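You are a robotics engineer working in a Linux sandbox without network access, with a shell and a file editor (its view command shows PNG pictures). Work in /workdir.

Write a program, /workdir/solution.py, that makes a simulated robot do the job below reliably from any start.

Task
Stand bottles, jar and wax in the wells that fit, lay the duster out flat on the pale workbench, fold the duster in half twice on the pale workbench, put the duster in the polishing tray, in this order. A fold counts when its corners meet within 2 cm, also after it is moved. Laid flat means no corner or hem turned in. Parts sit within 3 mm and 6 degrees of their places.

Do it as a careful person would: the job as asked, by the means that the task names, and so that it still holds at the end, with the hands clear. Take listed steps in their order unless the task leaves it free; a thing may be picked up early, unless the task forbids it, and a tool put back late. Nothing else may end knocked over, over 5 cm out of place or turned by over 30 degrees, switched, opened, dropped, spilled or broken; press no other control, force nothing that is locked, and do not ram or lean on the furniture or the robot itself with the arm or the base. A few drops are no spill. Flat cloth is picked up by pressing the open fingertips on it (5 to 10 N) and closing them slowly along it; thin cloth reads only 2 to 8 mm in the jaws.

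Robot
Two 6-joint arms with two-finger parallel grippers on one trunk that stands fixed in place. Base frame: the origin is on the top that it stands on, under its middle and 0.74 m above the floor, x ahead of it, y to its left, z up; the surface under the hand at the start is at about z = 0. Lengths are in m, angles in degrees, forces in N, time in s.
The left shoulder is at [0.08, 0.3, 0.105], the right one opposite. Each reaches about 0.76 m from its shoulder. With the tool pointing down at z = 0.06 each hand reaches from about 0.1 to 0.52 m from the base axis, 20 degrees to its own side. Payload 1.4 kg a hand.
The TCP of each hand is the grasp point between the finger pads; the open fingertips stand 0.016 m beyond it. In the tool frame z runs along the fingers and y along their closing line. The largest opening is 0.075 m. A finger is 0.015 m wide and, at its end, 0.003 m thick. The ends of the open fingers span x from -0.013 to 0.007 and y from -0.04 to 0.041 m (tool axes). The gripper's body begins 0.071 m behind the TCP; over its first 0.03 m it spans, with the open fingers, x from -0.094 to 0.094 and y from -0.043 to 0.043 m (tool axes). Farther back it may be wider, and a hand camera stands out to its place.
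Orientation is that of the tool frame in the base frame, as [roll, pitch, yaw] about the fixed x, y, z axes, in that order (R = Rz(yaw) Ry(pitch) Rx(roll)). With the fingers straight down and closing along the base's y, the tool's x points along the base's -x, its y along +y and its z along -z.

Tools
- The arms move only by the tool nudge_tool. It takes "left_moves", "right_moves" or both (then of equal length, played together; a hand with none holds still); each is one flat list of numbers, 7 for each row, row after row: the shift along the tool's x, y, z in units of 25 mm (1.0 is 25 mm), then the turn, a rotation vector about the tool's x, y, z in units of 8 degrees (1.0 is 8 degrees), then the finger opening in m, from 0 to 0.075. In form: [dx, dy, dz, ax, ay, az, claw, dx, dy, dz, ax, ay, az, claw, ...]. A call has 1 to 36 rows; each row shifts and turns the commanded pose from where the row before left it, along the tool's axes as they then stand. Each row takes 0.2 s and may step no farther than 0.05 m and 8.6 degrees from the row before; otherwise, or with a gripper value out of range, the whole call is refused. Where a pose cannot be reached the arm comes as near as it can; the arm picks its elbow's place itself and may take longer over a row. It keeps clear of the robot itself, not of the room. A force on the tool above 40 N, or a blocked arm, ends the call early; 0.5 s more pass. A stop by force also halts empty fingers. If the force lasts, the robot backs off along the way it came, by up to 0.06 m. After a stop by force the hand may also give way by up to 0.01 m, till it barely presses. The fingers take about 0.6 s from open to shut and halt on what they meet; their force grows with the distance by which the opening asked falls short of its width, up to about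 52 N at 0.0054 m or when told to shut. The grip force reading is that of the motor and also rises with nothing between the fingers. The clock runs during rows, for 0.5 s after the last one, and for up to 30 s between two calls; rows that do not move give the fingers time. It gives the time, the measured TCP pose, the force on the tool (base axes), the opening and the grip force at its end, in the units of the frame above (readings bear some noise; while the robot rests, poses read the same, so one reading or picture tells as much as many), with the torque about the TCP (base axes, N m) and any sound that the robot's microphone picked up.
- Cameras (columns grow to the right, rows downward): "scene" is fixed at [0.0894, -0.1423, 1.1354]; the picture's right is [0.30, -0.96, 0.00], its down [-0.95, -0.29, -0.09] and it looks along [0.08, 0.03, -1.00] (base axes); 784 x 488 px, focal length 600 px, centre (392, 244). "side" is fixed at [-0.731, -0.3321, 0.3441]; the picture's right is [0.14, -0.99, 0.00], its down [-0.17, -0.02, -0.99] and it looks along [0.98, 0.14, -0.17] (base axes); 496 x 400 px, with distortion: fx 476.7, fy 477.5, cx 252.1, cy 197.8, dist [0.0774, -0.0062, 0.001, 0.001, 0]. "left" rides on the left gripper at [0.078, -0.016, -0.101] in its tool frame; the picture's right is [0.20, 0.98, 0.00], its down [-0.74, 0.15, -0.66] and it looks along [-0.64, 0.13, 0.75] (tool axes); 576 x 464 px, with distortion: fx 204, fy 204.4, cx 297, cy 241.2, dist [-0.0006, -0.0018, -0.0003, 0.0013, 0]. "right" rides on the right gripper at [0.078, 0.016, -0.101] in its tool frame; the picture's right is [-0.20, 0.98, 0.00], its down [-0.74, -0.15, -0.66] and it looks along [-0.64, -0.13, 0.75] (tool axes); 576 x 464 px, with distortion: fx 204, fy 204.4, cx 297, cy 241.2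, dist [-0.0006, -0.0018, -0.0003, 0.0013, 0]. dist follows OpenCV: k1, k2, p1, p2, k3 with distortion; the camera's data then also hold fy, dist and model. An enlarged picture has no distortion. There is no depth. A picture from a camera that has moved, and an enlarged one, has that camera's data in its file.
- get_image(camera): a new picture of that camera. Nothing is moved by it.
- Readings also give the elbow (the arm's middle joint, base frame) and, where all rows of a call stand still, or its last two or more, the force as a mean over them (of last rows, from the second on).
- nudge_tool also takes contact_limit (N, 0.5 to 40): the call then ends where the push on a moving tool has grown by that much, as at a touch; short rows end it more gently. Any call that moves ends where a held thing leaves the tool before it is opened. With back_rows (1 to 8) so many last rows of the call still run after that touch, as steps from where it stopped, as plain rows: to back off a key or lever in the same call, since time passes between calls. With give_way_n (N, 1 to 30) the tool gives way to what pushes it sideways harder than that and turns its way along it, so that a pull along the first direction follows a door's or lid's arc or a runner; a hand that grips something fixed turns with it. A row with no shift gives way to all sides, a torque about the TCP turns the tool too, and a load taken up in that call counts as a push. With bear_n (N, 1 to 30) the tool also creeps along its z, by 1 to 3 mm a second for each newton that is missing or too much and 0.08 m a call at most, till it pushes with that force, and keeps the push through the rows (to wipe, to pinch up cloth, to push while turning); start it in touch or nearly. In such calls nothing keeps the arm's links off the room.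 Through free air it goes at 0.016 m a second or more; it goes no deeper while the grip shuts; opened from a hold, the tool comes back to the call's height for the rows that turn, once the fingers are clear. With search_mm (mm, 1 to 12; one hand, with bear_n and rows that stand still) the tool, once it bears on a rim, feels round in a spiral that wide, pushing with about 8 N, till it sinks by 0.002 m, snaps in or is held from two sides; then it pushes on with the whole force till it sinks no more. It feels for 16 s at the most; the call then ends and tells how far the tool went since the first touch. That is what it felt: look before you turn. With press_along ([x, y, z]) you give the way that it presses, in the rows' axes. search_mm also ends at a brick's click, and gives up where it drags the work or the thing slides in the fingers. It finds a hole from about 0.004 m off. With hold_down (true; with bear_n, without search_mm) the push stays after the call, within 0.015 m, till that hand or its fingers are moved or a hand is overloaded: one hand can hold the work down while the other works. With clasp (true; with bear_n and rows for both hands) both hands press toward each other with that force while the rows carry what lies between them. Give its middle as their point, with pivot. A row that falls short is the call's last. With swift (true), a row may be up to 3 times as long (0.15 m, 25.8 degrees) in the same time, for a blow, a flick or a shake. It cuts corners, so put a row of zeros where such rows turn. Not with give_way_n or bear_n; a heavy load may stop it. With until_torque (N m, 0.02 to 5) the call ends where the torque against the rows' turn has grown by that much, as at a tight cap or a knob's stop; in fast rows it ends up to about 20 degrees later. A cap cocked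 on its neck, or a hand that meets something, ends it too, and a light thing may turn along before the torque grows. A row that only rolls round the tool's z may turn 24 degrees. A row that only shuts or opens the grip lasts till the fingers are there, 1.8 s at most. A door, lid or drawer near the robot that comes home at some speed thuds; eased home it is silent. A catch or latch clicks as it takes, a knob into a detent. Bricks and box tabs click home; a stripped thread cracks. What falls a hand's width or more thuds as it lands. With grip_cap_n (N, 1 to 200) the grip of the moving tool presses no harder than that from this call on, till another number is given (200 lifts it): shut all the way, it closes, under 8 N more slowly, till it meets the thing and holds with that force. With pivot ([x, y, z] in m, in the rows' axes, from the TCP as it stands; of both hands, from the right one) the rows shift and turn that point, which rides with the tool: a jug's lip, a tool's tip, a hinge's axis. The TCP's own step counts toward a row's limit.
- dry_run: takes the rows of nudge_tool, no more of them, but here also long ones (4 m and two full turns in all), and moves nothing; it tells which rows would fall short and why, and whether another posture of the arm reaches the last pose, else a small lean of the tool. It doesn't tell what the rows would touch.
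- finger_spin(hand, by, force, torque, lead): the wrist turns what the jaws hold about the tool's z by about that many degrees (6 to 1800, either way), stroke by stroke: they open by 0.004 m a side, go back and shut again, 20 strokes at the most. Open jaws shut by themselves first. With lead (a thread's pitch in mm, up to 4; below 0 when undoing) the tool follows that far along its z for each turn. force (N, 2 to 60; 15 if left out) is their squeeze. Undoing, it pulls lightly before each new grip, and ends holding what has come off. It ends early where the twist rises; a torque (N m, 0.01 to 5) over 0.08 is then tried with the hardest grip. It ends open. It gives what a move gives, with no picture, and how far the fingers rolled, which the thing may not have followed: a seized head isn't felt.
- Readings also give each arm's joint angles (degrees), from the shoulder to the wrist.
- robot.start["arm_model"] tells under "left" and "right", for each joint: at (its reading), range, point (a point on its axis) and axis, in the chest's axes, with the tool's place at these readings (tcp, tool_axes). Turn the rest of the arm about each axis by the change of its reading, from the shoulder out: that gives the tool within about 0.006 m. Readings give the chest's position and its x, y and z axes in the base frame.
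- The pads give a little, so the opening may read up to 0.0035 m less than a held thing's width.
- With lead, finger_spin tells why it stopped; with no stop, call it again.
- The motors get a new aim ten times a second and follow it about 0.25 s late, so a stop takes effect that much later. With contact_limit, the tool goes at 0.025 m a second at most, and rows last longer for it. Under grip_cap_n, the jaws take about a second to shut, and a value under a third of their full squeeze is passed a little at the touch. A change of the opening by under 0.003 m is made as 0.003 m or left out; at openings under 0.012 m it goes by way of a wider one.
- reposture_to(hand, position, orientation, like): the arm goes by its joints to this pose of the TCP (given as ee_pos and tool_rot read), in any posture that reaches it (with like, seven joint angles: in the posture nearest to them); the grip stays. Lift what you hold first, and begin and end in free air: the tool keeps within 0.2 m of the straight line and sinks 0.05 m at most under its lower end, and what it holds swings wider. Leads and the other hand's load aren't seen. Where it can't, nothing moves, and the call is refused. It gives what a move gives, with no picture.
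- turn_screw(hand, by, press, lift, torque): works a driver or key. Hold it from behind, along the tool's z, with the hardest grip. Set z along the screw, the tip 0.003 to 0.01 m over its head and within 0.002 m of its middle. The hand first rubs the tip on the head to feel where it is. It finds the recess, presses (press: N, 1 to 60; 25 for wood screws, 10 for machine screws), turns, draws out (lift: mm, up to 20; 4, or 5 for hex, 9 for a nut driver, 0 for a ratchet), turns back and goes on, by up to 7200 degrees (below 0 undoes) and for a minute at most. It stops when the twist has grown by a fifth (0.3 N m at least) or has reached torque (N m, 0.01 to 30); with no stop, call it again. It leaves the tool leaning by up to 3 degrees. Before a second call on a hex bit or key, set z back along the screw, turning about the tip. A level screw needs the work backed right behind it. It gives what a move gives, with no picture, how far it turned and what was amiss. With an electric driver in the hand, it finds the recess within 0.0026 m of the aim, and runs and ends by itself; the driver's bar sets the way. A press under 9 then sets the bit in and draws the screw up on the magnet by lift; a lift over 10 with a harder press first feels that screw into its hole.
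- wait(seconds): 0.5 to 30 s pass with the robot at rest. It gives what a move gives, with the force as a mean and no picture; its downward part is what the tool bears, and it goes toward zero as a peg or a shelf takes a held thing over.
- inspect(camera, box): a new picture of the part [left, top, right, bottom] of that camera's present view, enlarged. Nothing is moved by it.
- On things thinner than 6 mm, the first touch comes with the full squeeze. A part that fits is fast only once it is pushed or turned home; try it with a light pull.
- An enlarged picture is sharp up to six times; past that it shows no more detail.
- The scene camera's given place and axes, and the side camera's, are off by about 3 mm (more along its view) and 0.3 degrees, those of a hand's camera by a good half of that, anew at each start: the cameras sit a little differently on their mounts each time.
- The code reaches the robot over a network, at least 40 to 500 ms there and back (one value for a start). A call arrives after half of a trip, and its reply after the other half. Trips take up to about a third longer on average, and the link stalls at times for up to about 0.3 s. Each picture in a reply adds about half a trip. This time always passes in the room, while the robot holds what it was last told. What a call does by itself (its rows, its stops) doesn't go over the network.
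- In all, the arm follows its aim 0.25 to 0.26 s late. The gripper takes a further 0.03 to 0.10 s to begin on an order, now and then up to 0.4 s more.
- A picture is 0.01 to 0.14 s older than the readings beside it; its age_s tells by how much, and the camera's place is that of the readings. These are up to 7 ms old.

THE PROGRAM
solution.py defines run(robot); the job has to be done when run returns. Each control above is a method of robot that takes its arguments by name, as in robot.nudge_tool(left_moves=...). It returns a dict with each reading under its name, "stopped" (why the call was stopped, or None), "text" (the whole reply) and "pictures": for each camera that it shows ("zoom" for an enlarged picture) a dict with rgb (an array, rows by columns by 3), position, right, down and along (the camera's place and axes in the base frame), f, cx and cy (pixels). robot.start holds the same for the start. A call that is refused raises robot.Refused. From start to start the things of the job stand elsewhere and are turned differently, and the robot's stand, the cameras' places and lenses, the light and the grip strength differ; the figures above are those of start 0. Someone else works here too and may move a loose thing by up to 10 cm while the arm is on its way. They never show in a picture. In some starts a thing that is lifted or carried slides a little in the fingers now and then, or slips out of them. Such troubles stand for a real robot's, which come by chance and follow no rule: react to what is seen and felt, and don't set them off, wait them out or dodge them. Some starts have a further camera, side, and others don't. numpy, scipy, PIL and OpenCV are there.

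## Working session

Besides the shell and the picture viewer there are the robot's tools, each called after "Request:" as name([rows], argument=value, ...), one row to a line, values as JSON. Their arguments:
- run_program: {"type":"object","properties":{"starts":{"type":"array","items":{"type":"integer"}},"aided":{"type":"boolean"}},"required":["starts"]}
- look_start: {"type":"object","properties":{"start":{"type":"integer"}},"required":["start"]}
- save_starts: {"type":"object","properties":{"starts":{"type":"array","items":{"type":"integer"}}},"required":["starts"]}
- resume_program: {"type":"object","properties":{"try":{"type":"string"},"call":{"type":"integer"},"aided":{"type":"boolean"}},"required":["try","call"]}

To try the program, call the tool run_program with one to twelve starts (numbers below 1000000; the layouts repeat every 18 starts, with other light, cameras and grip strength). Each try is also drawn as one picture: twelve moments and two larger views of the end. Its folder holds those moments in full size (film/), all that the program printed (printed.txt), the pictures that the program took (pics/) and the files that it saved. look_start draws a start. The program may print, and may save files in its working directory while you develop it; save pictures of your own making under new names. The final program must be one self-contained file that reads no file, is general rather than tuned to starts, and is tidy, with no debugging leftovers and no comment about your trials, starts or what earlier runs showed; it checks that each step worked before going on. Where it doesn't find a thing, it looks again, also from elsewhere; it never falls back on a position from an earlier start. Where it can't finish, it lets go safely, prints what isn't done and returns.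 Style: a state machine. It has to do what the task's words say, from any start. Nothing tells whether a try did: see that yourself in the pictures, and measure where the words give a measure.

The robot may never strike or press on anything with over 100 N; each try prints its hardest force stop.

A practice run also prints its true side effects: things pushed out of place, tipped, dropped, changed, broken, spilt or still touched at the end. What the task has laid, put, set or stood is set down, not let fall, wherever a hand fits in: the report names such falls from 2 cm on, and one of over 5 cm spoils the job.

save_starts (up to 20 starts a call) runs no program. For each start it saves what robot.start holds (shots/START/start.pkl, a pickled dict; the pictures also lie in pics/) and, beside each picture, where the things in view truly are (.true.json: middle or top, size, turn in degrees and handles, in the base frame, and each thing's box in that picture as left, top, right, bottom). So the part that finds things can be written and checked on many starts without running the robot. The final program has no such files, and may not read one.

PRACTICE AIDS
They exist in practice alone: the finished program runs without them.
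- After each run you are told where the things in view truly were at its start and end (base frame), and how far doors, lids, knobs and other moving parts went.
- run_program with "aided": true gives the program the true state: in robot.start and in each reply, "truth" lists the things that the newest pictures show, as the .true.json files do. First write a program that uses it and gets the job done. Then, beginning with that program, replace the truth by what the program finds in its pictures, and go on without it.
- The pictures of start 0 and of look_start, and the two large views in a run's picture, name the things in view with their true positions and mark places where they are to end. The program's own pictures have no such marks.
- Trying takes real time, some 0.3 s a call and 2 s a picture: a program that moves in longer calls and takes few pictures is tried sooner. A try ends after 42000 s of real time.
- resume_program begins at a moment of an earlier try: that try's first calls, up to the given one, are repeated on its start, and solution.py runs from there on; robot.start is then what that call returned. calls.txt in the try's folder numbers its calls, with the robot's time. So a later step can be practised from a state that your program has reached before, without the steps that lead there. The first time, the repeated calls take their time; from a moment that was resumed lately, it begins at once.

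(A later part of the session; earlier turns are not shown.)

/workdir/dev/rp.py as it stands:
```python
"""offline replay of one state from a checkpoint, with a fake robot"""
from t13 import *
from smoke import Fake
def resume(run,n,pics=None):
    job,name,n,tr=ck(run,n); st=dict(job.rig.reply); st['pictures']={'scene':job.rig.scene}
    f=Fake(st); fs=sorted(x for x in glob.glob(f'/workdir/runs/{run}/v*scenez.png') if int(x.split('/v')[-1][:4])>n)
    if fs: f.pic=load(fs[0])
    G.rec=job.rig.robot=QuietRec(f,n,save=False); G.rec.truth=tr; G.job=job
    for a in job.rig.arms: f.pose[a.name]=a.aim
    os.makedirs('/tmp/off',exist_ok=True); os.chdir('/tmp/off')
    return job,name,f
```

```bash
cd /workdir; cat parts/90_job.py parts/70_hands.py
```

```text
# ------------------------------------------------------------ the state machine

class Job:
    """The states of the job; each does one step, checks what it finds, and names the state that follows."""

    def __init__(self, robot):
        self.rig, self.tray = Rig(robot), Tray(make_containers())
        self.room = Room(self.rig, self.tray)
        self.hands = Hands(self.room)
        self.spreader = self.folder = self.home = None

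    def look(self):
        ys = sorted(y * self.room.open_side for y in (-0.17, 0.3))
        return see_duster(self.room, (0.1, ys[0]), (min(self.room.front, 0.56), ys[1]))

    def survey(self):
        rig, room, tray = self.rig, self.room, self.tray
        scene = rig.picture("scene")
        room.survey(scene)
        if tray.find(scene) < 0.3:
            room.clear_view(patch((0.1, -0.25), (0.55, 0.25)))
            raise Setback("the tray is not to be seen")
        tray.find_containers(scene)
        find_containers(room)
        return "calibrate"

    def calibrate(self):
        for arm in self.rig.arms:
            if not arm.calibrated:
                find_tray(self.room)
                calibrate(self.room, arm)
        return "stand_containers"

    def stand_containers(self):
        find_containers(self.room)
        if all(map(self.tray.seated, self.tray.containers)):
            return "park_tray"
        next_errand(self.room).run()
        return "stand_containers"

    def park_tray(self):
        room, tray = self.room, self.tray
        if self.home is None:
            self.home = vec(tray.middle, tray.yaw)
            room.open_side = 1 if search_duster(room).middle[1] > 0 else -1
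            self.spreader, self.folder = Spreader(self.hands), Folder(self.hands)
        find_tray(room)
        slide_tray(room, vec(0.28, -0.295 * room.open_side, tray.yaw + wrap(90 - tray.yaw, 180)))
        return "fetch_duster"

    def fetch_duster(self):
        rim = search_duster(self.room).rim
        if abs(rim[:, 1].mean() - self.spreader.centre_y) > 0.17:
            self.spreader.toss(see_duster(self.room, rim.min(0) - 0.02, rim.max(0) + 0.02, level=0.015))
        return "spread_duster"

    def spread_duster(self):
        outline = self.look()
        if abs(outline.rim[:, 1].mean() - self.spreader.centre_y) > 0.22:
            return "fetch_duster"
        if is_flat(outline):
            return "fold_once"
        self.spreader.step(outline)
        return "spread_duster"

    def fold_once(self):
        outline = self.look()
        if not is_flat(outline):
            return "spread_duster"
        self.folder.fold_sheet(outline)
        return "fold_again"

    def fold_again(self):
        outline = self.look()
        if not is_strip(outline):
            return "spread_duster"
        self.folder.fold_strip(outline)
        return "bring_tray"

    def bring_tray(self):
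        outline = self.look()
        if not is_packet(outline):
            return "park_tray"
        if abs(self.folder.misplacement(Sheet(outline))).max() > 0.01:
            self.folder.push_packet(Sheet(outline))
            return "bring_tray"
        find_tray(self.room)
        slide_tray(self.room, self.folder.loading_place()[0], 0.008)
        return "stow_duster"

    def stow_duster(self):
        outline = self.look()
        if not is_packet(outline) or self.tray.gap(outline.rim).min() == 0:
            return "return_tray"
        if abs(self.folder.misplacement(Sheet(outline))).max() > 0.02:
            return "bring_tray"
        self.folder.draw_into_tray(outline)
        return "return_tray"

    def return_tray(self):
        room, tray = self.room, self.tray
        find_containers(room)
        outline = see_duster(room, tray.outline().min(0)[:2], tray.outline().max(0)[:2], level=FLOOR + 0.004)
        tray.cloth = tray.to_local(np.column_stack([outline.rim, 0 * outline.rim[:, 0]]))[:, :2]
        if not is_packet(outline) or (abs(tray.cloth) > TRAY_INNER + 0.002).any():
            return "park_tray"
        if dist(tray.middle, self.home[:2]) > 0.02 or abs(wrap(tray.yaw - self.home[2])) > 6:
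            slide_tray(room, self.home, 0.015)
            return "return_tray"
        return "done" if all(map(tray.seated, tray.containers)) else "stand_containers"

    def let_go(self):
        """Bring what the hands hold down to the bench, open them, and raise them."""
        rig, held = self.rig, self.hands.holders()
        if held and max(arm.tip()[2] for arm in held) > 0.05:
            middle = np.mean([arm.tip()[:2] for arm in held], 0)
            way = np.clip(middle, (0.2, -0.1), (0.33, 0.1)) - middle
            with contextlib.suppress(Setback):
                self.hands.carry(held, [[vec(arm.tip()[:2] + way, 0.04, *arm.attitude) for arm in held]])
            with contextlib.suppress(Setback):
                rig.rise(held, 0.04 - min(arm.tip()[2] for arm in held), contact_limit=15)
        low = [arm for arm in rig.arms if arm in held or arm.tip()[2] < 0.04]
        if low:
            with contextlib.suppress(Setback):
                self.hands.let_go(low)


# For each state: how often it may be entered, and what is not done if the job ends there.
STATES = {"survey": (3, "nothing is done"),
          "calibrate": (4, "nothing is done"),
          "stand_containers": (16, "the containers are not all in their wells"),
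          "park_tray": (8, "the duster is not laid flat, folded or put away"),
          "fetch_duster": (12, "the duster is not laid flat, folded or put away"),
          "spread_duster": (40, "the duster is not laid flat, folded or put away"),
          "fold_once": (8, "the duster is not folded or put away"),
          "fold_again": (8, "the duster is not folded twice or put away"),
          "bring_tray": (14, "the duster is not in the tray"),
          "stow_duster": (6, "the duster is not in the tray"),
          "return_tray": (10, "the tray is not back in its place")}


def run(robot):
    job, state, entered = Job(robot), "survey", dict.fromkeys(STATES, 0)
    while state != "done":
        entered[state] += 1
        if entered[state] > STATES[state][0]:
            print("Not finished:", STATES[state][1])
            return
        try:
            state = getattr(job, state)()
        except (Setback, robot.Refused) as trouble:
            print(f"{state}: {trouble}")
            job.let_go()

# ---------------------------------------------------------- handling the duster

HOVER, ELBOW_EASY = 0.05, 38


class Pinch:
    """A way to pinch cloth: where the open fingertips come down, and the hand's drift in closing.

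    With a step, the finger toward which the hand drifts stands that much higher than the other.
    """

    def __init__(self, arm, spot, yaw, lean, width, drift=(0, 0), step=0.0):
        self.arm, self.spot, self.yaw, self.lean, self.width, self.step = arm, spot, yaw, lean, width, step
        self.R, self.drift = attitude(yaw, lean), vec(drift, 0)
        self.end = spot + self.drift[:2]

    def pose(self, height=0.0, closed=0.0):
        """The tool's pose with the fingertips at a height and closed by a share of the way."""
        R = rot(np.cross(unit(self.drift), UP) * np.degrees(self.step / max(self.width * (1 - closed), 0.02))) @ self.R
        return vec(self.spot, height) + closed * self.drift - R @ FINGERTIP, R

    def postures(self):
        """Joint angles and openings: hovering, set down, and shut."""
        return [(self.arm.joints_for(*self.pose(z, closed)), self.width * (1 - closed)) for z, closed in ((HOVER, 0), (0, 0), (0, 1))]

    def balls(self):
        return [self.arm.spheres(q, width) for q, width in self.postures]


def closing(width, end=0.0, pace=0.004):
    """Openings, row by row, for pressing, then closing slowly; the last bit is one step, as the gripper needs."""
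    return [width] * 10 + list(np.arange(width, max(end, 0.013) - 0.0005, -pace)) + [end] * (1 if end else 4)


def downward(pinches):
    """The way down in the axes of the hands that make these pinches."""
    return unit(sum(pinch.R.T @ -UP for pinch in pinches)).tolist()


class Hands:
    """Pinching, carrying and laying cloth with one arm or both."""

    def __init__(self, room):
        self.room, self.rig = room, room.rig

    def holders(self):
        return [arm for arm in self.rig.arms if arm.holding]

    def pinches(self, arm, spot, yaw, width, drift=(0, 0)):
        """The pinches on a spot that an arm can make, by their lean about the closing line, upright first."""
        for lean in sorted(range(-45, 46, 5), key=abs):
            pinch = Pinch(arm, spot, yaw, lean, width, drift)
            if all(slack(q) > 3 for q, _ in pinch.postures) and all(
                    self.room.clearance(arm, q, w, touching=True, others=False) > 0.004 for q, w in pinch.postures):
                yield pinch

    @staticmethod
    def apart(both):
        return all(ball_gap(a, b) > 0.028 for a, b in itertools.product(*(pinch.balls for pinch in both)))

    def together(self, left, right):
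        """Of the pinches open to the two hands, the most upright two that keep the arms apart, or None."""
        return next(filter(self.apart, sorted(itertools.product(left, right), key=lambda both: sum(p.lean ** 2 for p in both))), None)

    def come_down(self, pinches):
        """Bring the open fingertips to just above the cloth."""
        rig, arms = self.rig, [pinch.arm for pinch in pinches]
        for pinch in pinches:
            self.room.make_way(pinch.arm, [q for q, _ in pinch.postures])
        for pinch in pinches:
            self.room.travel(pinch.arm, pinch.postures[0][0], pinch.width)
        rig.settle(arms, [pinch.pose(HOVER) for pinch in pinches], 0.004)
        if rig.follow(arms, [[pinch.pose(0.025) for pinch in pinches]], step=0.015):
            raise Setback("the fingers met something on their way down")
        rig.settle(arms, [pinch.pose(0.025) for pinch in pinches])
        rig.follow(arms, [[pinch.pose(0.007) for pinch in pinches]], step=0.008)

    def take(self, pinches):
        """Press the open fingertips on the cloth and close them slowly."""
        self.come_down(pinches)
        self.stroke(pinches, closing(pinches[0].width), 7)
        self.clamp(pinches, 0.008)

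    def clamp(self, pinches, lift):
        """Squeeze with the full force, lift a little, and check that there is cloth between the fingers."""
        rig, arms = self.rig, [pinch.arm for pinch in pinches]
        rig.hold(arms, rows=2, grip_cap_n=40)
        rig.rise(arms, lift, grip_cap_n=200)
        for arm, pinch in zip(arms, pinches):
            arm.attitude, arm.holding = (pinch.yaw, pinch.lean), arm.reading("width") > 0.001
        if not all(arm.holding for arm in arms):
            self.undo(pinches)
            rig.rise(arms, 0.04)
            raise Setback("a pinch took no cloth")

    def press(self, pinches, shares, widths, force):
        """Bear on the bench while the hands go through shares of their drift, with these openings."""
        arms = [pinch.arm for pinch in pinches]
        heights = [(p + R @ FINGERTIP)[2] for p, R in (arm.aimed() for arm in arms)]
        paths = [[pinch.arm.joints_for(*pinch.pose(z, share)) for share in shares] for pinch, z in zip(pinches, heights)]
        return self.rig.play(arms, paths, widths, bear_n=force, press_along=downward(pinches))

    def stroke(self, pinches, widths, force):
        """Bear on the bench while the opening runs through the widths and the hands drift along."""
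        widths = np.array(widths)
        for _ in range(4):
            if not self.press(pinches, 1 - widths / pinches[0].width, widths, force):
                break
            widths = widths[abs(widths - np.mean([pinch.arm.reading("width") for pinch in pinches])).argmin():]

    def undo(self, pinches):
        """Undo pinches on the bench: the opening fingers spread the gathered cloth again."""
        width = pinches[0].width
        self.rig.follow([pinch.arm for pinch in pinches], [[pinch.pose(0.006, 1) for pinch in pinches]], step=0.008)
        self.stroke(pinches, [0.0] * 8 + list(np.arange(0.013, width, 0.004)) + [width] * 2, 5)
        for pinch in pinches:
            pinch.arm.holding = False

    def push(self, pinches):
        """Slide lying cloth under the open fingertips, as far as the pinches drift."""
        self.come_down(pinches)
        steps = np.linspace(0, 1, 3 + int(np.linalg.norm(pinches[0].drift) / 0.008))
        self.press(pinches, vec([0] * 9, steps, 1, 1), None, 5)
        self.rig.rise([pinch.arm for pinch in pinches], 0.04)

    def let_go(self, arms, width=0.03):
        self.rig.hold(arms, width, 2)
        for arm in arms:
            arm.holding = False
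        self.rig.rise(arms, 0.04)

    def pose(self, arm, tip, roll, lean, liked=0):
        """The pose with the fingertips at a place whose outward pitch is nearest to the liked one."""
        for pitch in sorted(range(-30, 100, 2), key=lambda pitch: abs(pitch - liked)):
            R = rot_z(arm.bearing(tip)) @ rot_y(-pitch) @ attitude(roll, lean)
            q = arm.joints_for(tip - R @ FINGERTIP, R)
            if slack(q) > 4 and q[2] > ELBOW_EASY and self.room.clearance(arm, q, 0.0, touching=True, others=False) > 0.004:
                return tip - R @ FINGERTIP, R
        raise Setback(f"the {arm.name} hand cannot get to {np.round(tip, 2)}")

    def course(self, arms, stations):
        """The arms' poses, a short way apart, through stations that give (x, y, z, yaw, lean) for each fingertip."""
        stops = np.array([[vec(at[:3], wrap(at[3] - arm.bearing(at)), at[4]) for arm, at in zip(arms, station)]
                          for station in stations])
        poses = []
        for last, move in zip(stops, np.diff(stops, axis=0)):
            count = int(1 + max(np.linalg.norm(move[:, :3], axis=1).max() / 0.05, abs(move[:, 3]).max() / 15))
            for k in range(1, count + 1):
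                poses.append(self.poses(arms, last + move * k / count))
        return poses

    def poses(self, arms, stop):
        """Poses for (x, y, z, roll, lean) of each hand; two hands pitch as far as it takes to keep them apart."""
        for pitch in range(0, 61, 6):
            poses = [self.pose(arm, at[:3], np.clip(at[3], -105, 105), at[4], pitch) for arm, at in zip(arms, stop)]
            if len(arms) == 1 or self.gap([arm.joints_for(*pose) for arm, pose in zip(arms, poses)]) > 0.025:
                return poses
        raise Setback("the arms would meet")

    def gap(self, joints, width=0.0):
        return ball_gap(*(arm.spheres(q, width) for arm, q in zip(self.rig.arms, joints)))

    def carry(self, arms, stations, step=0.03):
        paths = lines(arms, self.course(arms, [[vec(arm.tip(), arm.attitude) for arm in arms], *stations]), step, 6)
        if len(arms) == 1:
            self.room.make_way(arms[0], paths[0][::3])
        self.run(arms, paths)
        for arm, at in zip(arms, stations[-1]):
            arm.attitude = at[3:]

    def run(self, arms, paths, **options):
        stopped = self.rig.play(arms, paths, **options)
        for arm in arms:
            arm.holding = arm.holding and arm.reading("width") > 0.001
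        if stopped or not all(arm.holding for arm in arms):
            raise Setback(stopped or "the duster slipped out of the fingers")

    def shake(self, arms, times):
        """Jerk the hanging cloth up and down so that its tangles drop out."""
        poses = [arm.aimed() for arm in arms]
        drops = (0.06, 0.0) * times + (0.0,) * 4
        self.run(arms, [[arm.joints_for(p - drop * UP, R) for drop in drops] for arm, (p, R) in zip(arms, poses)], swift=True)
```

```bash
cd /workdir; cat parts/60_cloth.py parts/80_spread.py
```

```text
# ------------------------------------------------------------ seeing the duster

SIDE = 0.356


class Tip:
    """A pointed place of the duster's outline, with the directions of its two flanks."""

    def __init__(self, index, place, rays):
        self.index, self.place, self.rays = index, place, rays
        self.inward = heading(rays[0] + rays[1])
        self.angle = abs(wrap(heading(rays[0]) - heading(rays[1])))


class Stretch:
    """A fairly straight part of the outline between two tips, and how well it lies along the weave."""

    def __init__(self, ends, outward, bulge, along_weave):
        self.ends, self.outward, self.bulge, self.along_weave = ends, outward, bulge, along_weave
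        self.length = dist(ends[0].place, ends[1].place)
        self.middle = (ends[0].place + ends[1].place) / 2
        self.merit = (min(self.length, 0.34) / 0.1 + 2 * along_weave - bulge / 0.02
                      - sum(abs(tip.angle - 90) for tip in ends) / 60 - max(self.length - 0.37, 0) / 0.03)


class Outline:
    """The duster as one picture shows it, laid out on the bench."""

    def __init__(self, cam, grid, searched, blocked, level=0.003):
        self.grid, places = grid, grid.places()
        self.rgb, seen = grid.picture(cam, level)
        self.seen = seen & (sample(blocked, project(cam, np.dstack([places, 0 * seen]))) == 0)
        cloth = (yellower_than_wood(self.rgb, self.seen) > 0.23) & seen & searched
        labels, _ = ndimage.label(ndimage.binary_opening(cloth, iterations=2))
        self.mask = ndimage.binary_fill_holes(labels == 1 + np.argmax(np.bincount(labels.ravel(), minlength=2)[1:]))
        self.share = self.mask.sum() * grid.cell ** 2 / SIDE ** 2
        if self.share < 0.015:
            raise Setback("the duster is not to be seen")
        contour = max(cv2.findContours(self.mask.astype(np.uint8), cv2.RETR_EXTERNAL, cv2.CHAIN_APPROX_NONE)[0], key=len)
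        self.rim = grid.place(contour[:, 0, ::-1])
        self.cells = places[self.mask]
        self.middle = self.cells.mean(0)
        self.depth = ndimage.distance_transform_edt(self.mask) * grid.cell
        self.in_view = grid.read(ndimage.binary_erosion(self.seen, iterations=int(0.008 / grid.cell)), self.rim)

    def tips(self):
        """The outline's pointed places that lie in plain view."""
        disc = np.hypot(*(np.indices((41, 41)) - 20)) * self.grid.cell < 0.025
        angles = 360 * self.grid.read(cv2.filter2D(self.mask.astype(np.float32), -1, disc / disc.sum()), self.rim) - 8
        tips = []
        for k in np.flatnonzero((angles == ndimage.minimum_filter1d(angles, 31, mode="wrap")) & (angles < 145) & self.in_view):
            flanks = [self.rim[(k + way * np.arange(5, 28)) % len(self.rim)] for way in (1, -1)]
            middles = [flank.mean(0) for flank in flanks]
            rays = [np.linalg.svd(flank - middle)[2][0] for flank, middle in zip(flanks, middles)]
            rays = [ray * np.sign(ray @ (middle - self.rim[k])) for ray, middle in zip(rays, middles)]
            apex = middles[0] + rays[0] * np.linalg.lstsq(np.transpose(rays), middles[1] - middles[0], rcond=None)[0][0]
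            if all(dist(self.rim[k], tip.place) > 0.015 for tip in tips):
                tips.append(Tip(k, apex if dist(apex, self.rim[k]) < 0.007 else self.rim[k], rays))
        return tips

    def weave(self):
        """For each cell, the strength of the red check line through it times e to the 4i(its heading)."""
        red = tints(self.rgb, 1.2)[1]
        xx, xy, yy = (cv2.Sobel(red, cv2.CV_32F, 2 - k, k, ksize=5) for k in (2, 1, 0))
        bend = (xx - yy + 2j * xy)[self.mask]
        strength = np.minimum(abs(bend), np.maximum(-(xx + yy)[self.mask], 0)) * (self.depth[self.mask] > 0.006)
        return np.maximum(strength - 2 * np.median(abs(bend)), 0) * np.exp(2j * np.angle(bend))

    def stretches(self):
        weave, found = self.weave(), []
        for a, b in itertools.permutations(self.tips(), 2):
            along, length = unit(b.place - a.place), dist(a.place, b.place)
            across = np.array([-along[1], along[0]])
            bulge = abs((np.roll(self.rim, -a.index, 0)[:(b.index - a.index) % len(self.rim) + 1] - a.place) @ across).max()
            if length > 0.11 and bulge < 0.06:
                run, depth = ((self.cells - a.place) @ np.column_stack([along, across])).T
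                lines = weave[(run > 0) & (run < length) & (abs(depth) < 0.06)]
                match = (lines.sum() * np.exp(-4j * np.radians(heading(along)))).real / (abs(lines).sum() + 1e-9)
                found.append(Stretch((a, b), across * np.sign((a.place - self.middle) @ across), bulge, match))
        return found

    def on_check_line(self, place, along):
        """The place moved sideways onto the red line that runs near it for some way along a direction."""
        offsets, across = np.arange(-0.014, 0.0141, 0.0005), toward(heading(along) + 90)
        places = place + offsets[:, None, None] * across + np.linspace(-0.005, 0.025, 15)[:, None] * along
        redness = sample(tints(self.rgb, 0.8)[1], self.grid.index(places)[..., ::-1] + 0.5).mean(1)
        return place + offsets[redness.argmax()] * across

    def edge_from(self, place, inward):
        """Where the cloth begins on a line through a place near its edge."""
        line = place + np.arange(-0.02, 0.03, 0.001)[:, None] * inward
        return line[self.grid.read(self.mask, line).argmax()]

    def spot(self, tip, yaw, width):
        """The place nearest to a tip where both open fingers come down on cloth, or None."""
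        near = self.cells[np.linalg.norm(self.cells - tip.place, axis=1) < 0.06]
        soles = np.array([side * width / 2 * toward(yaw + 90) + end * 0.005 * toward(yaw) for side in (-1, 1) for end in (-1, 1)])
        near = near[self.grid.read(self.depth, near[:, None] + soles).min(1) > 0.008]
        return near[np.linalg.norm(near - tip.place, axis=1).argmin()] if len(near) else None


class Sheet:
    """The four-sided figure that fits an outline best, and how far the outline strays from it."""

    def __init__(self, outline):
        rim = outline.rim
        centre, self.size, turn = cv2.minAreaRect(rim.astype(np.float32))
        corners = cv2.boxPoints((centre, self.size, turn)).astype(float)
        for _ in range(2):
            sides = []
            for a, b in zip(corners, np.roll(corners, -1, 0)):
                run, off = (rim - a) @ unit(b - a) / dist(a, b), (rim - a) @ toward(heading(b - a) + 90)
                near = rim[(run > 0.08) & (run < 0.92) & (abs(off) < 0.04)]
                line = cv2.fitLine((1000 * (near if len(near) > 10 else np.array([a, b]))).astype(np.float32), cv2.DIST_L1, 0, 0.01, 0.01)
                dx, dy, x, y = line.ravel()
                sides.append(vec(-dy, dx, (dy * x - dx * y) / 1000))
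            crossings = np.cross(np.roll(sides, 1, 0), sides)
            corners = crossings[:, :2] / crossings[:, 2:]
        self.corners, following = corners, np.roll(corners, -1, 0)
        self.lengths = np.linalg.norm(following - corners, axis=1)
        self.midpoints = (corners + following) / 2
        border = np.vstack([corners + (following - corners) * t for t in np.linspace(0, 1, 100)])
        gaps = np.linalg.norm(border[:, None] - rim, axis=2)
        self.stray = max(gaps.min(0).max(), gaps.min(1).max())
        self.whole, self.middle = outline.in_view.all(), corners.mean(0)

    def ends(self, way):
        """The midpoints of the two opposite sides that lie hindmost and foremost in a direction."""
        k = np.argmin(self.midpoints @ way)
        return self.midpoints[k], self.midpoints[k - 2]

    def fits(self, long, short, under, over, stray):
        """Whether it is a rectangle of these sides, within so much under and over, and the outline keeps to it."""
        excess = np.sort(self.lengths) - [short, short, long, long]
        return bool(self.whole and excess.min() > -under and excess.max() < over and self.stray < stray)


def outline_in(room, cam, low, high, cell=0.0015, level=0.003):
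    """The outline of the duster within a rectangle of the bench, or None."""
    grid = Grid(low, high, cell)
    cells = np.dstack([grid.places(), np.full(grid.shape, level)]).reshape(-1, 3)
    behind = [hidden_by(cells, cam["position"], t.foot, t.radius + 0.007, t.height + 0.004) for t in room.tray.containers]
    searched = ((cells[:, 0] < room.front + 0.04) & ~np.any(behind, 0)).reshape(grid.shape)
    blocked = room.arm_mask(cam) if cam["position"][2] > OVERHEAD else finger_mask(cam["rgb"])
    try:
        return Outline(cam, grid, searched, blocked, level)
    except Setback:
        return None


def search_duster(room):
    """The duster's rough outline, sought over all the bench: from above, past the arms, then with the hand cameras."""
    rig, bench = room.rig, ((-0.1, -0.9), (0.75, 0.9), 0.004, 0.015)

    def views():
        yield rig.picture("scene")
        room.clear_view(np.vstack([patch((0.1, y - 0.15), (0.45, y + 0.15)) for y in (-0.55, 0.55)]))
        yield rig.picture("scene")
        for y, arm in itertools.product((0.55, 0.1), rig.arms):
            yield look_at(room, arm, patch((0.1, arm.side * y - 0.15), (0.45, arm.side * y + 0.15)))

    for cam in views():
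        outline = outline_in(room, cam, *bench)
        if outline:
            return outline
    raise Setback("the duster is not to be seen")


def see_duster(room, low, high, level=0.003):
    """The duster's outline, from an enlarged picture of where it should lie, or else of where it is found."""
    rig, low, high = room.rig, vec(low), vec(high)
    for _ in range(3):
        room.clear_view(patch(low, high))
        cam = rig.close_up("scene", rig.scene, patch(low - 0.03, high + 0.03))
        room.survey(cam)
        outline = outline_in(room, cam, low - 0.03, high + 0.03, level=level)
        rim = (outline or search_duster(room)).rim
        if outline and outline.in_view.all():
            return outline
        covered = outline and (rim.min(0) > low).all() and (rim.max(0) < high).all()
        low, high = rim.min(0) - 0.04, rim.max(0) + 0.04
        if covered:
            break
    arm = rig.arms[0 if rim[:, 1].mean() > 0 else 1]
    other = outline_in(room, look_at(room, arm, patch(low, high)), low - 0.03, high + 0.03, level=level)
    if other and (other.in_view.all() or not outline):
        return other
    if not outline:
        raise Setback("the duster is not to be seen")
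    return outline
# --------------------------------------------------------- spreading the duster

PINCH, TAUT, NEAR_HEM = 0.05, 0.37, 0.145


def bar(middle, z, span, yaws, turn=0.0, leans=(0, 0)):
    """A station for both hands, a span apart on a line that is turned from the y axis."""
    return [vec(middle + side * span / 2 * toward(90 + turn), z, yaw + turn, lean)
            for side, yaw, lean in zip((1, -1), yaws, leans)]


class Pair:
    """Two pinches and the way on which they lift the cloth until it hangs across the robot's front."""

    def __init__(self, pinches, turn, centre_y):
        self.pinches, self.turn, self.centre_y = pinches, turn, centre_y
        self.yaws = [pinch.yaw - turn for pinch in pinches]
        line = pinches[0].end - pinches[1].end
        self.span = np.linalg.norm(line) - 0.004
        middle, goal, slant = pinches[1].end + line / 2, vec(0.37, centre_y), wrap(heading(line) - 90)
        self.lift = [bar(middle + (goal - middle) * t, 0.06 + 0.2 * t, self.span, [y + (turn - slant) * (1 - t) for y in self.yaws],
                         slant * (1 - t), [pinch.lean * (1 - t) for pinch in pinches]) for t in np.linspace(0, 1, 5)]

    def at(self, x, z):
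        return bar(vec(x, self.centre_y), z, self.span, self.yaws)


class Spreader:
    """Gets the duster flat by lifting it again and again by two tips of its outline and laying it out."""

    def __init__(self, hands):
        self.hands, self.room, self.rig = hands, hands.room, hands.rig
        self.random = np.random.default_rng(0)
        self.centre_y = 0.03 * self.room.open_side
        self.laid_outward = False

    def tip_pinches(self, arm, outline, tip, turn):
        """The pinches that an arm can make at a tip, each with its cost."""
        options = []
        for yaw, cost in ((-90, 0), (-45, 0.5), (0, 0.7), (45, 1.2)):
            yaw = turn + arm.side * yaw
            spot, closing = outline.spot(tip, yaw, PINCH), toward(yaw + 90)
            if spot is not None:
                drift = PINCH / 2 * np.clip(2 * closing @ toward(tip.inward), -1, 1) * closing
                options += [(cost + abs(pinch.lean) / 30 + dist(spot, tip.place) / 0.02, pinch)
                            for pinch in self.hands.pinches(arm, spot, yaw, PINCH, drift)]
        return options

    def plan_pair(self, outline, stretch):
        """The best way for the two hands to take a stretch by its ends, or None."""
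        hands, options = self.hands, []
        for tips in (stretch.ends, stretch.ends[::-1]):
            turn = wrap(heading(tips[0].place - tips[1].place) - 90)
            if abs(turn) < 110:
                choices = [self.tip_pinches(arm, outline, tip, turn) for arm, tip in zip(self.rig.arms, tips)]
                cost = abs(turn) / 45 + 2 * (outline.share > 0.8) * (stretch.outward @ toward(turn) > 0)
                options += [(a + b + cost, turn, left, right) for (a, left), (b, right) in itertools.product(*choices)]
        options = (option for option in sorted(options, key=lambda option: option[0]) if hands.apart(option[2:]))
        for _, turn, *pinches in itertools.islice(options, 4):
            pair = Pair(pinches, turn, self.centre_y)
            try:
                hands.course(self.rig.arms, [[vec(p.end, 0.01, p.yaw, p.lean) for p in pinches], *pair.lift, pair.at(0.24, 0.03)])
                return pair
            except Setback:
                continue
        return None

    def step(self, outline):
        """Lift and lay the duster once, in the way that promises most."""
        def merit(stretch):
            return stretch.merit - 2 * self.laid_outward * stretch.outward[0] + self.random.normal(0, 0.2)

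        for stretch in sorted(outline.stretches(), key=merit, reverse=True)[:10]:
            pair = self.plan_pair(outline, stretch)
            if pair:
                self.laid_outward = False
                flipped = stretch.outward @ toward(pair.turn) > 0
                self.hands.take(pair.pinches)
                self.hang(pair)
                if flipped and outline.share > 0.7 and pair.span > 0.28:
                    return self.lay_outward(pair)
                return self.lay_inward(pair, not flipped and pair.span > 0.26)
        self.laid_outward = False
        return self.toss(outline)

    def hang(self, pair):
        """Lift the cloth, draw it taut between the hands, and shake it out."""
        hands, arms = self.hands, self.rig.arms
        hands.carry(arms, [*pair.lift, pair.at(0.43, 0.42)])
        reached = pair.span
        while reached > pair.span - 0.015 and pair.span < TAUT:
            pair.span += 0.025
            hands.carry(arms, [pair.at(0.43, 0.42)])
            reached = dist(arms[0].tip(), arms[1].tip())
        pair.span = reached + 0.004
        hands.carry(arms, [pair.at(0.43, 0.42)])
        hands.shake(arms, 3)

    def lay_outward(self, pair):
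        """Lay the cloth away from the robot, which leaves its free hem flat and near."""
        end = min(self.room.front - 0.04, 0.56)
        stations = (0.29, 0.36), (0.28, 0.325), (0.42, 0.25), (end, 0.1), (end, 0.02)
        self.hands.carry(self.rig.arms, [pair.at(*station) for station in stations])
        self.hands.let_go(self.rig.arms)
        self.laid_outward = True

    def lay_inward(self, pair, gently):
        """Draw the cloth toward the robot, over the bench's edge if there is one, which opens what is folded under."""
        hands, arms, front = self.hands, self.rig.arms, self.room.front
        end = NEAR_HEM + PINCH + 0.008
        stations = [(front + 0.06, 0.35), (front + 0.07, 0.2), (front - 0.05, 0.1), (front - 0.15, 0.06)]
        if front > 0.64:
            stations = [(0.63, 0.36), (0.63, 0.325), (0.42, 0.21)]
        hands.carry(arms, [pair.at(*station) for station in (*stations, (end + 0.07, 0.045))])
        landing = gently and hands.together(*(
            hands.pinches(arm, at[:2] - drift, at[3], PINCH, drift) for arm, at, pinch in zip(arms, pair.at(end, 0), pair.pinches)
            for drift in [(rot_z(-pair.turn) @ pinch.drift)[:2]]))
        if landing:
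            self.land(landing)
        else:
            hands.carry(arms, [pair.at(end, 0.015)])
            hands.let_go(arms)

    def land(self, pinches):
        """Set held corners down so that they point the right way, unroll them, and draw the hem straight."""
        rig, arms = self.rig, self.rig.arms

        def pose(pinch, back, z, tilt):
            poses = ((vec(pinch.end + [back, 0], z) - R @ FINGERTIP, R) for R in (rot_y(t) @ pinch.R for t in range(tilt, -1, -4)))
            return next((pose for pose in poses if slack(pinch.arm.joints_for(*pose)) > 2), pinch.pose(z, 1))

        stations = (0.022, 0.035, 28), (0.012, 0.01, 28), (0, 0.007, 0)
        self.hands.run(arms, lines(arms, [[pose(pinch, *station) for pinch in pinches] for station in stations], 0.01, 5))
        self.hands.undo(pinches)
        rig.follow(arms, [[(p + [-0.015, arm.side * 0.008, 0], R) for arm in arms for p, R in [arm.aimed()]]], step=0.005,
                   bear_n=5, press_along=downward(pinches))
        rig.rise(arms, 0.04)
        overhang = NEAR_HEM + SIDE + 0.008 - self.room.front
        if overhang > 0.004:
            self.draw_in(vec(-overhang, -0.4 * overhang * self.room.open_side))

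    def draw_in(self, way):
        """Slide the flat cloth toward the robot, where the bench is too short for it."""
        both = self.hands.together(*(
            [pinch for yaw in (0, -45, -90) for pinch in self.hands.pinches(
                arm, vec(NEAR_HEM + 0.05, self.centre_y + arm.side * 0.12), arm.side * yaw, 0.04, way)] for arm in self.rig.arms))
        if both:
            self.hands.push(both)

    def toss(self, outline):
        """Lift the duster with one hand, shake it out, and lay it down between the arms."""
        hands, side = self.hands, 1 if outline.middle[1] > -0.1 * self.room.open_side else -1
        arm = self.rig.arms[side < 0]
        room_for_fingers = np.minimum(outline.depth[outline.mask], 0.03) + np.minimum(self.room.grid.read(self.room.clutter_gap, outline.cells), 0.1) / 3
        merits = room_for_fingers + self.random.uniform(0, 0.006, len(outline.cells))
        pinches = (pinch for spot in outline.cells[np.argsort(-merits)[:4000:40]] for turn in (0, 45, -45, 90, -90)
                   for pinch in hands.pinches(arm, spot, arm.bearing(spot) + turn, 0.06))
        pinch = next(pinches, None)
        if pinch is None:
            raise Setback("no place on the duster is within reach")
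        hands.take([pinch])
        roll, start = pinch.yaw - arm.bearing(pinch.spot), pinch.spot
        raised = arm.axis[:2] + max(arm.radius(start), 0.3) * toward(arm.bearing(start))

        def station(place, z):
            return [vec(place, z, arm.bearing(place) + roll, 0)]

        swing = [arm.axis[:2] + 0.42 * toward(angle) for angle in np.linspace(arm.bearing(start), -50 * side, 5)]
        hands.carry([arm], [[vec(start, 0.12, pinch.yaw, pinch.lean)], station(raised, 0.33), *(station(place, 0.55) for place in swing)])
        hands.shake([arm], 3)
        hands.carry([arm], [station(vec(0.33, self.centre_y + y * side), z) for y, z in ((-0.12, 0.5), (-0.11, 0.3), (0.14, 0.03))])
        hands.let_go([arm])
```

```bash
cd /workdir; cat dev/w.py; cat dev/dry.py | head -60; cat solution.py
```

```text
"""dev wrapper round the real program: logs, overlays, checkpoints"""
from h import *
import core
from core import *
import traceback
class G: rec=None; job=None; t0=time.time(); stop=None
def log(*a):
    with open('log.txt','a') as f: print(G.rec.n if G.rec else '',*a,file=f)
def mm(a): return str(np.rint(1000*np.asarray(a,float)).astype(int).tolist()).replace(' ','')
def corners():
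    d=G.rec.truth.get('duster',{}); return np.array(d.get('own_corners',np.zeros((4,3))))
def gaps():
    C=corners(); return [int(1000*dist(C[i],C[j])) for i,j in itertools.combinations(range(4),2)]
class QuietRec(Rec):
    def __getattr__(s,name):
        if name.startswith('__'): raise AttributeError(name)
        def call(**k):
            rep=getattr(s.r,name)(**k); s.n+=1; s.note(rep); s.last=rep
            if s.save and name in('get_image','inspect'):
                c=list(rep['pictures'].values())[0]; f=f"v{s.n:04d}_{k['camera']}{'z' if name=='inspect' else ''}"
                cv2.imwrite(f+'.png',c['rgb'][...,::-1])
                json.dump({**{a:(b.tolist() if hasattr(b,'tolist') else b) for a,b in c.items() if a!='rgb'},'truth':rep.get('truth'),'r':s.readings},open(f+'.json','w'))
            if name in('nudge_tool','wait'):
                odd=[l for l in rep['text'].split('\n') if l.strip() and not l.startswith(('clock','left_','right_','chest','left joints','right joints','stops so far'))]
                if odd: log('   !',' | '.join(odd)[:260])
                s.readings={a:b for a,b in rep.items() if a.startswith(('left','right'))}
            return rep
        return call
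def wrap_fn(owner,name,after=None,before=None):
    f=getattr(owner,name)
    def g(*a,**k):
        if before: before(*a,**k)
        r=f(*a,**k)
        if after: after(r,*a,**k)
        return r
    g.__name__=name; setattr(owner,name,g)
def overlay(o,*a,**k):
    d=G.rec.truth.get('duster',{}); g=o.grid; im=o.rgb[::-1,::-1,::-1].copy()
    def uv(q): i=g.index(q); return (int(g.shape[1]-1-i[1]),int(g.shape[0]-1-i[0]))
    for k,q in enumerate(d.get('own_corners',[])): cv2.circle(im,uv(q),3,(255,0,0),1); cv2.putText(im,str(k),uv(q),0,0.5,(255,0,0),1)
    for t in o.tips(): cv2.line(im,uv(t.place),uv(t.place+0.02*toward(t.inward)),(0,0,255),1)
    try: s=Sheet(o); fit=f'{mm(s.lengths)} stray {1000*s.stray:.0f} whole {int(s.whole)}'
    except Exception as e: fit=repr(e)
    G.last=(f'o{G.rec.n:04d}.png',im,uv); cv2.imwrite(G.last[0],im)
    log('see',mm(corners()),d.get('lies_open'),'top',d.get('top_z'),'share %.2f'%o.share,fit,gaps())
def note_take(H,P,*a,**k):
    C=corners(); log('take',[(p.arm.name[0],mm(p.spot),int(p.yaw),p.lean,'c%d:%d'%(np.linalg.norm(C[:,:2]-p.spot,axis=1).argmin(),1000*np.linalg.norm(C[:,:2]-p.spot,axis=1).min())) for p in P])
    if hasattr(G,'last'):
        f,im,uv=G.last
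        for p in P:
            a,b=(uv(p.spot+k*p.width/2*toward(p.yaw+90)) for k in(1,-1)); cv2.line(im,a,b,(0,150,0) if p.arm.side>0 else (150,0,150),2)
        cv2.imwrite(f,im)
def install():
    wrap_fn(core,'see_duster',overlay)
    wrap_fn(Hands,'take',lambda r,H,P,*a,**k:log('  widths',[p.arm.reading('width') for p in P]),note_take)
    wrap_fn(Spreader,'lay_outward',before=lambda s,p:log('  outward span %.3f turn %d'%(p.span,p.turn)))
    wrap_fn(Spreader,'lay_inward',before=lambda s,p,*g:log('  inward',*g,'span %.3f turn %d'%(p.span,p.turn)))
    wrap_fn(Errand,'run',before=lambda e:log('errand',e.thing.name,e.arm.name,e.lean,np.round(e.yaws),len(e.stops)))
    wrap_fn(Errand,'insert',lambda r,e:log('  insert',r,mm(e.arm.pose()[0]-e.pose(e.room.tray.well(e.thing),0)[0]),e.arm.reading('width')))
    wrap_fn(Container,'fit_top',lambda r,t,cam,l,top:log('  top',mm(r[0]-top[:2]),'%.2f'%r[1]) if cam['position'][2]<0.5 else 0)
    wrap_fn(core,'find_containers',lambda r,room:log('wells',[mm((t.foot-room.tray.well(t))[:2]) for t in room.tray.containers],mm(room.tray.middle),'%.0f'%room.tray.yaw))
    wrap_fn(core,'slide_tray',lambda r,room,g,*a:log('slid',mm(room.tray.middle),'%.0f'%room.tray.yaw,'front %.3f'%room.front))
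    def peek(tag):
        def f(r,F,*a,**k):
            rig=F.rig; at=np.mean([a.tip() for a in rig.arms if a.tip()[2]<0.25],0)
            pts=np.array([vec(at[:2]+[a*.13,b*.13],z) for a in(-1,1) for b in(-1,1) for z in(0,at[2]+0.03)])
            if 'side' in G.rec.start['pictures']: rig.close_up('side',G.rec.start['pictures']['side'],pts)
            else: rig.close_up('scene',rig.scene,pts)
            log(' ',tag,[a.reading('width') for a in rig.arms],[mm(a.tip()) for a in rig.arms],mm(corners()),gaps())
        return f
    for n in('ruck','grip_hem'): wrap_fn(Folder,n,peek(n))
    wrap_fn(Folder,'release',peek('released'),lambda F,*a:peek('laid')(0,F))
    wrap_fn(Hands,'push',before=lambda H,P:log('push',[(mm(p.spot),mm(p.drift[:2]),p.yaw,p.lean) for p in P]))
    wrap_fn(Spreader,'toss',before=lambda *a:log('toss'))
    for name in STATES:
        def make(name,f=getattr(Job,name)):
            def g(job):
                G.job=job; rec=job.rig.robot; job.rig.robot=None
                pickle.dump((job,name,rec.n,rec.truth),open(f'ck{rec.n:04d}.pkl','wb')); job.rig.robot=rec
                log('==',name,'t=%.0f wall %.0f cpu %.0f'%(rec.clock,time.time()-G.t0,time.process_time()))
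                if name==G.stop: return 'done'
                try: return f(job)
                except Exception as e:
                    log('  XX',repr(e),'<',' < '.join(fr.name for fr in traceback.extract_tb(e.__traceback__)[::-1] if fr.name!='g')); raise
            g.__name__=name; return g
        setattr(Job,name,make(name))
def fresh(robot,stop=None,**limits):
    for k,v in limits.items(): STATES[k]=(v,STATES[k][1])
    G.rec=QuietRec(robot); G.stop=stop; install(); core.run(G.rec); log('end')
def load_job(robot,run,n):
    job,name,n,tr=pickle.load(open(f'/workdir/runs/{run}/ck{n:04d}.pkl','rb')); G.rec=job.rig.robot=QuietRec(robot,n); G.rec.truth=tr; G.job=job
    return job,name
"""run solution.py against the fake robot from a checkpoint"""
from rp import *
import f2,runpy
def start(robot,run,n):
    job,name,f=resume(run,n); G.side={'side':job.rig.scene}; G.rec.start['pictures']={'scene':job.rig.scene}; install(); return job
f2.start=start
if os.path.exists('/tmp/off/log.txt'): os.remove('/tmp/off/log.txt')
t=time.time(); runpy.run_path('/workdir/solution.py')['run'](None); print('%.0f s cpu, %d rows'%(time.time()-t,G.rec.r.rows))
import sys; sys.path.insert(0,'/workdir/dev')
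from f2 import *
def run(robot):
    job=start(robot,'085_start9',330); F=job.folder
    lay(F,take3(F,job.look(),(0.045,0.022),(0.022,)),0.15); job.look()
```

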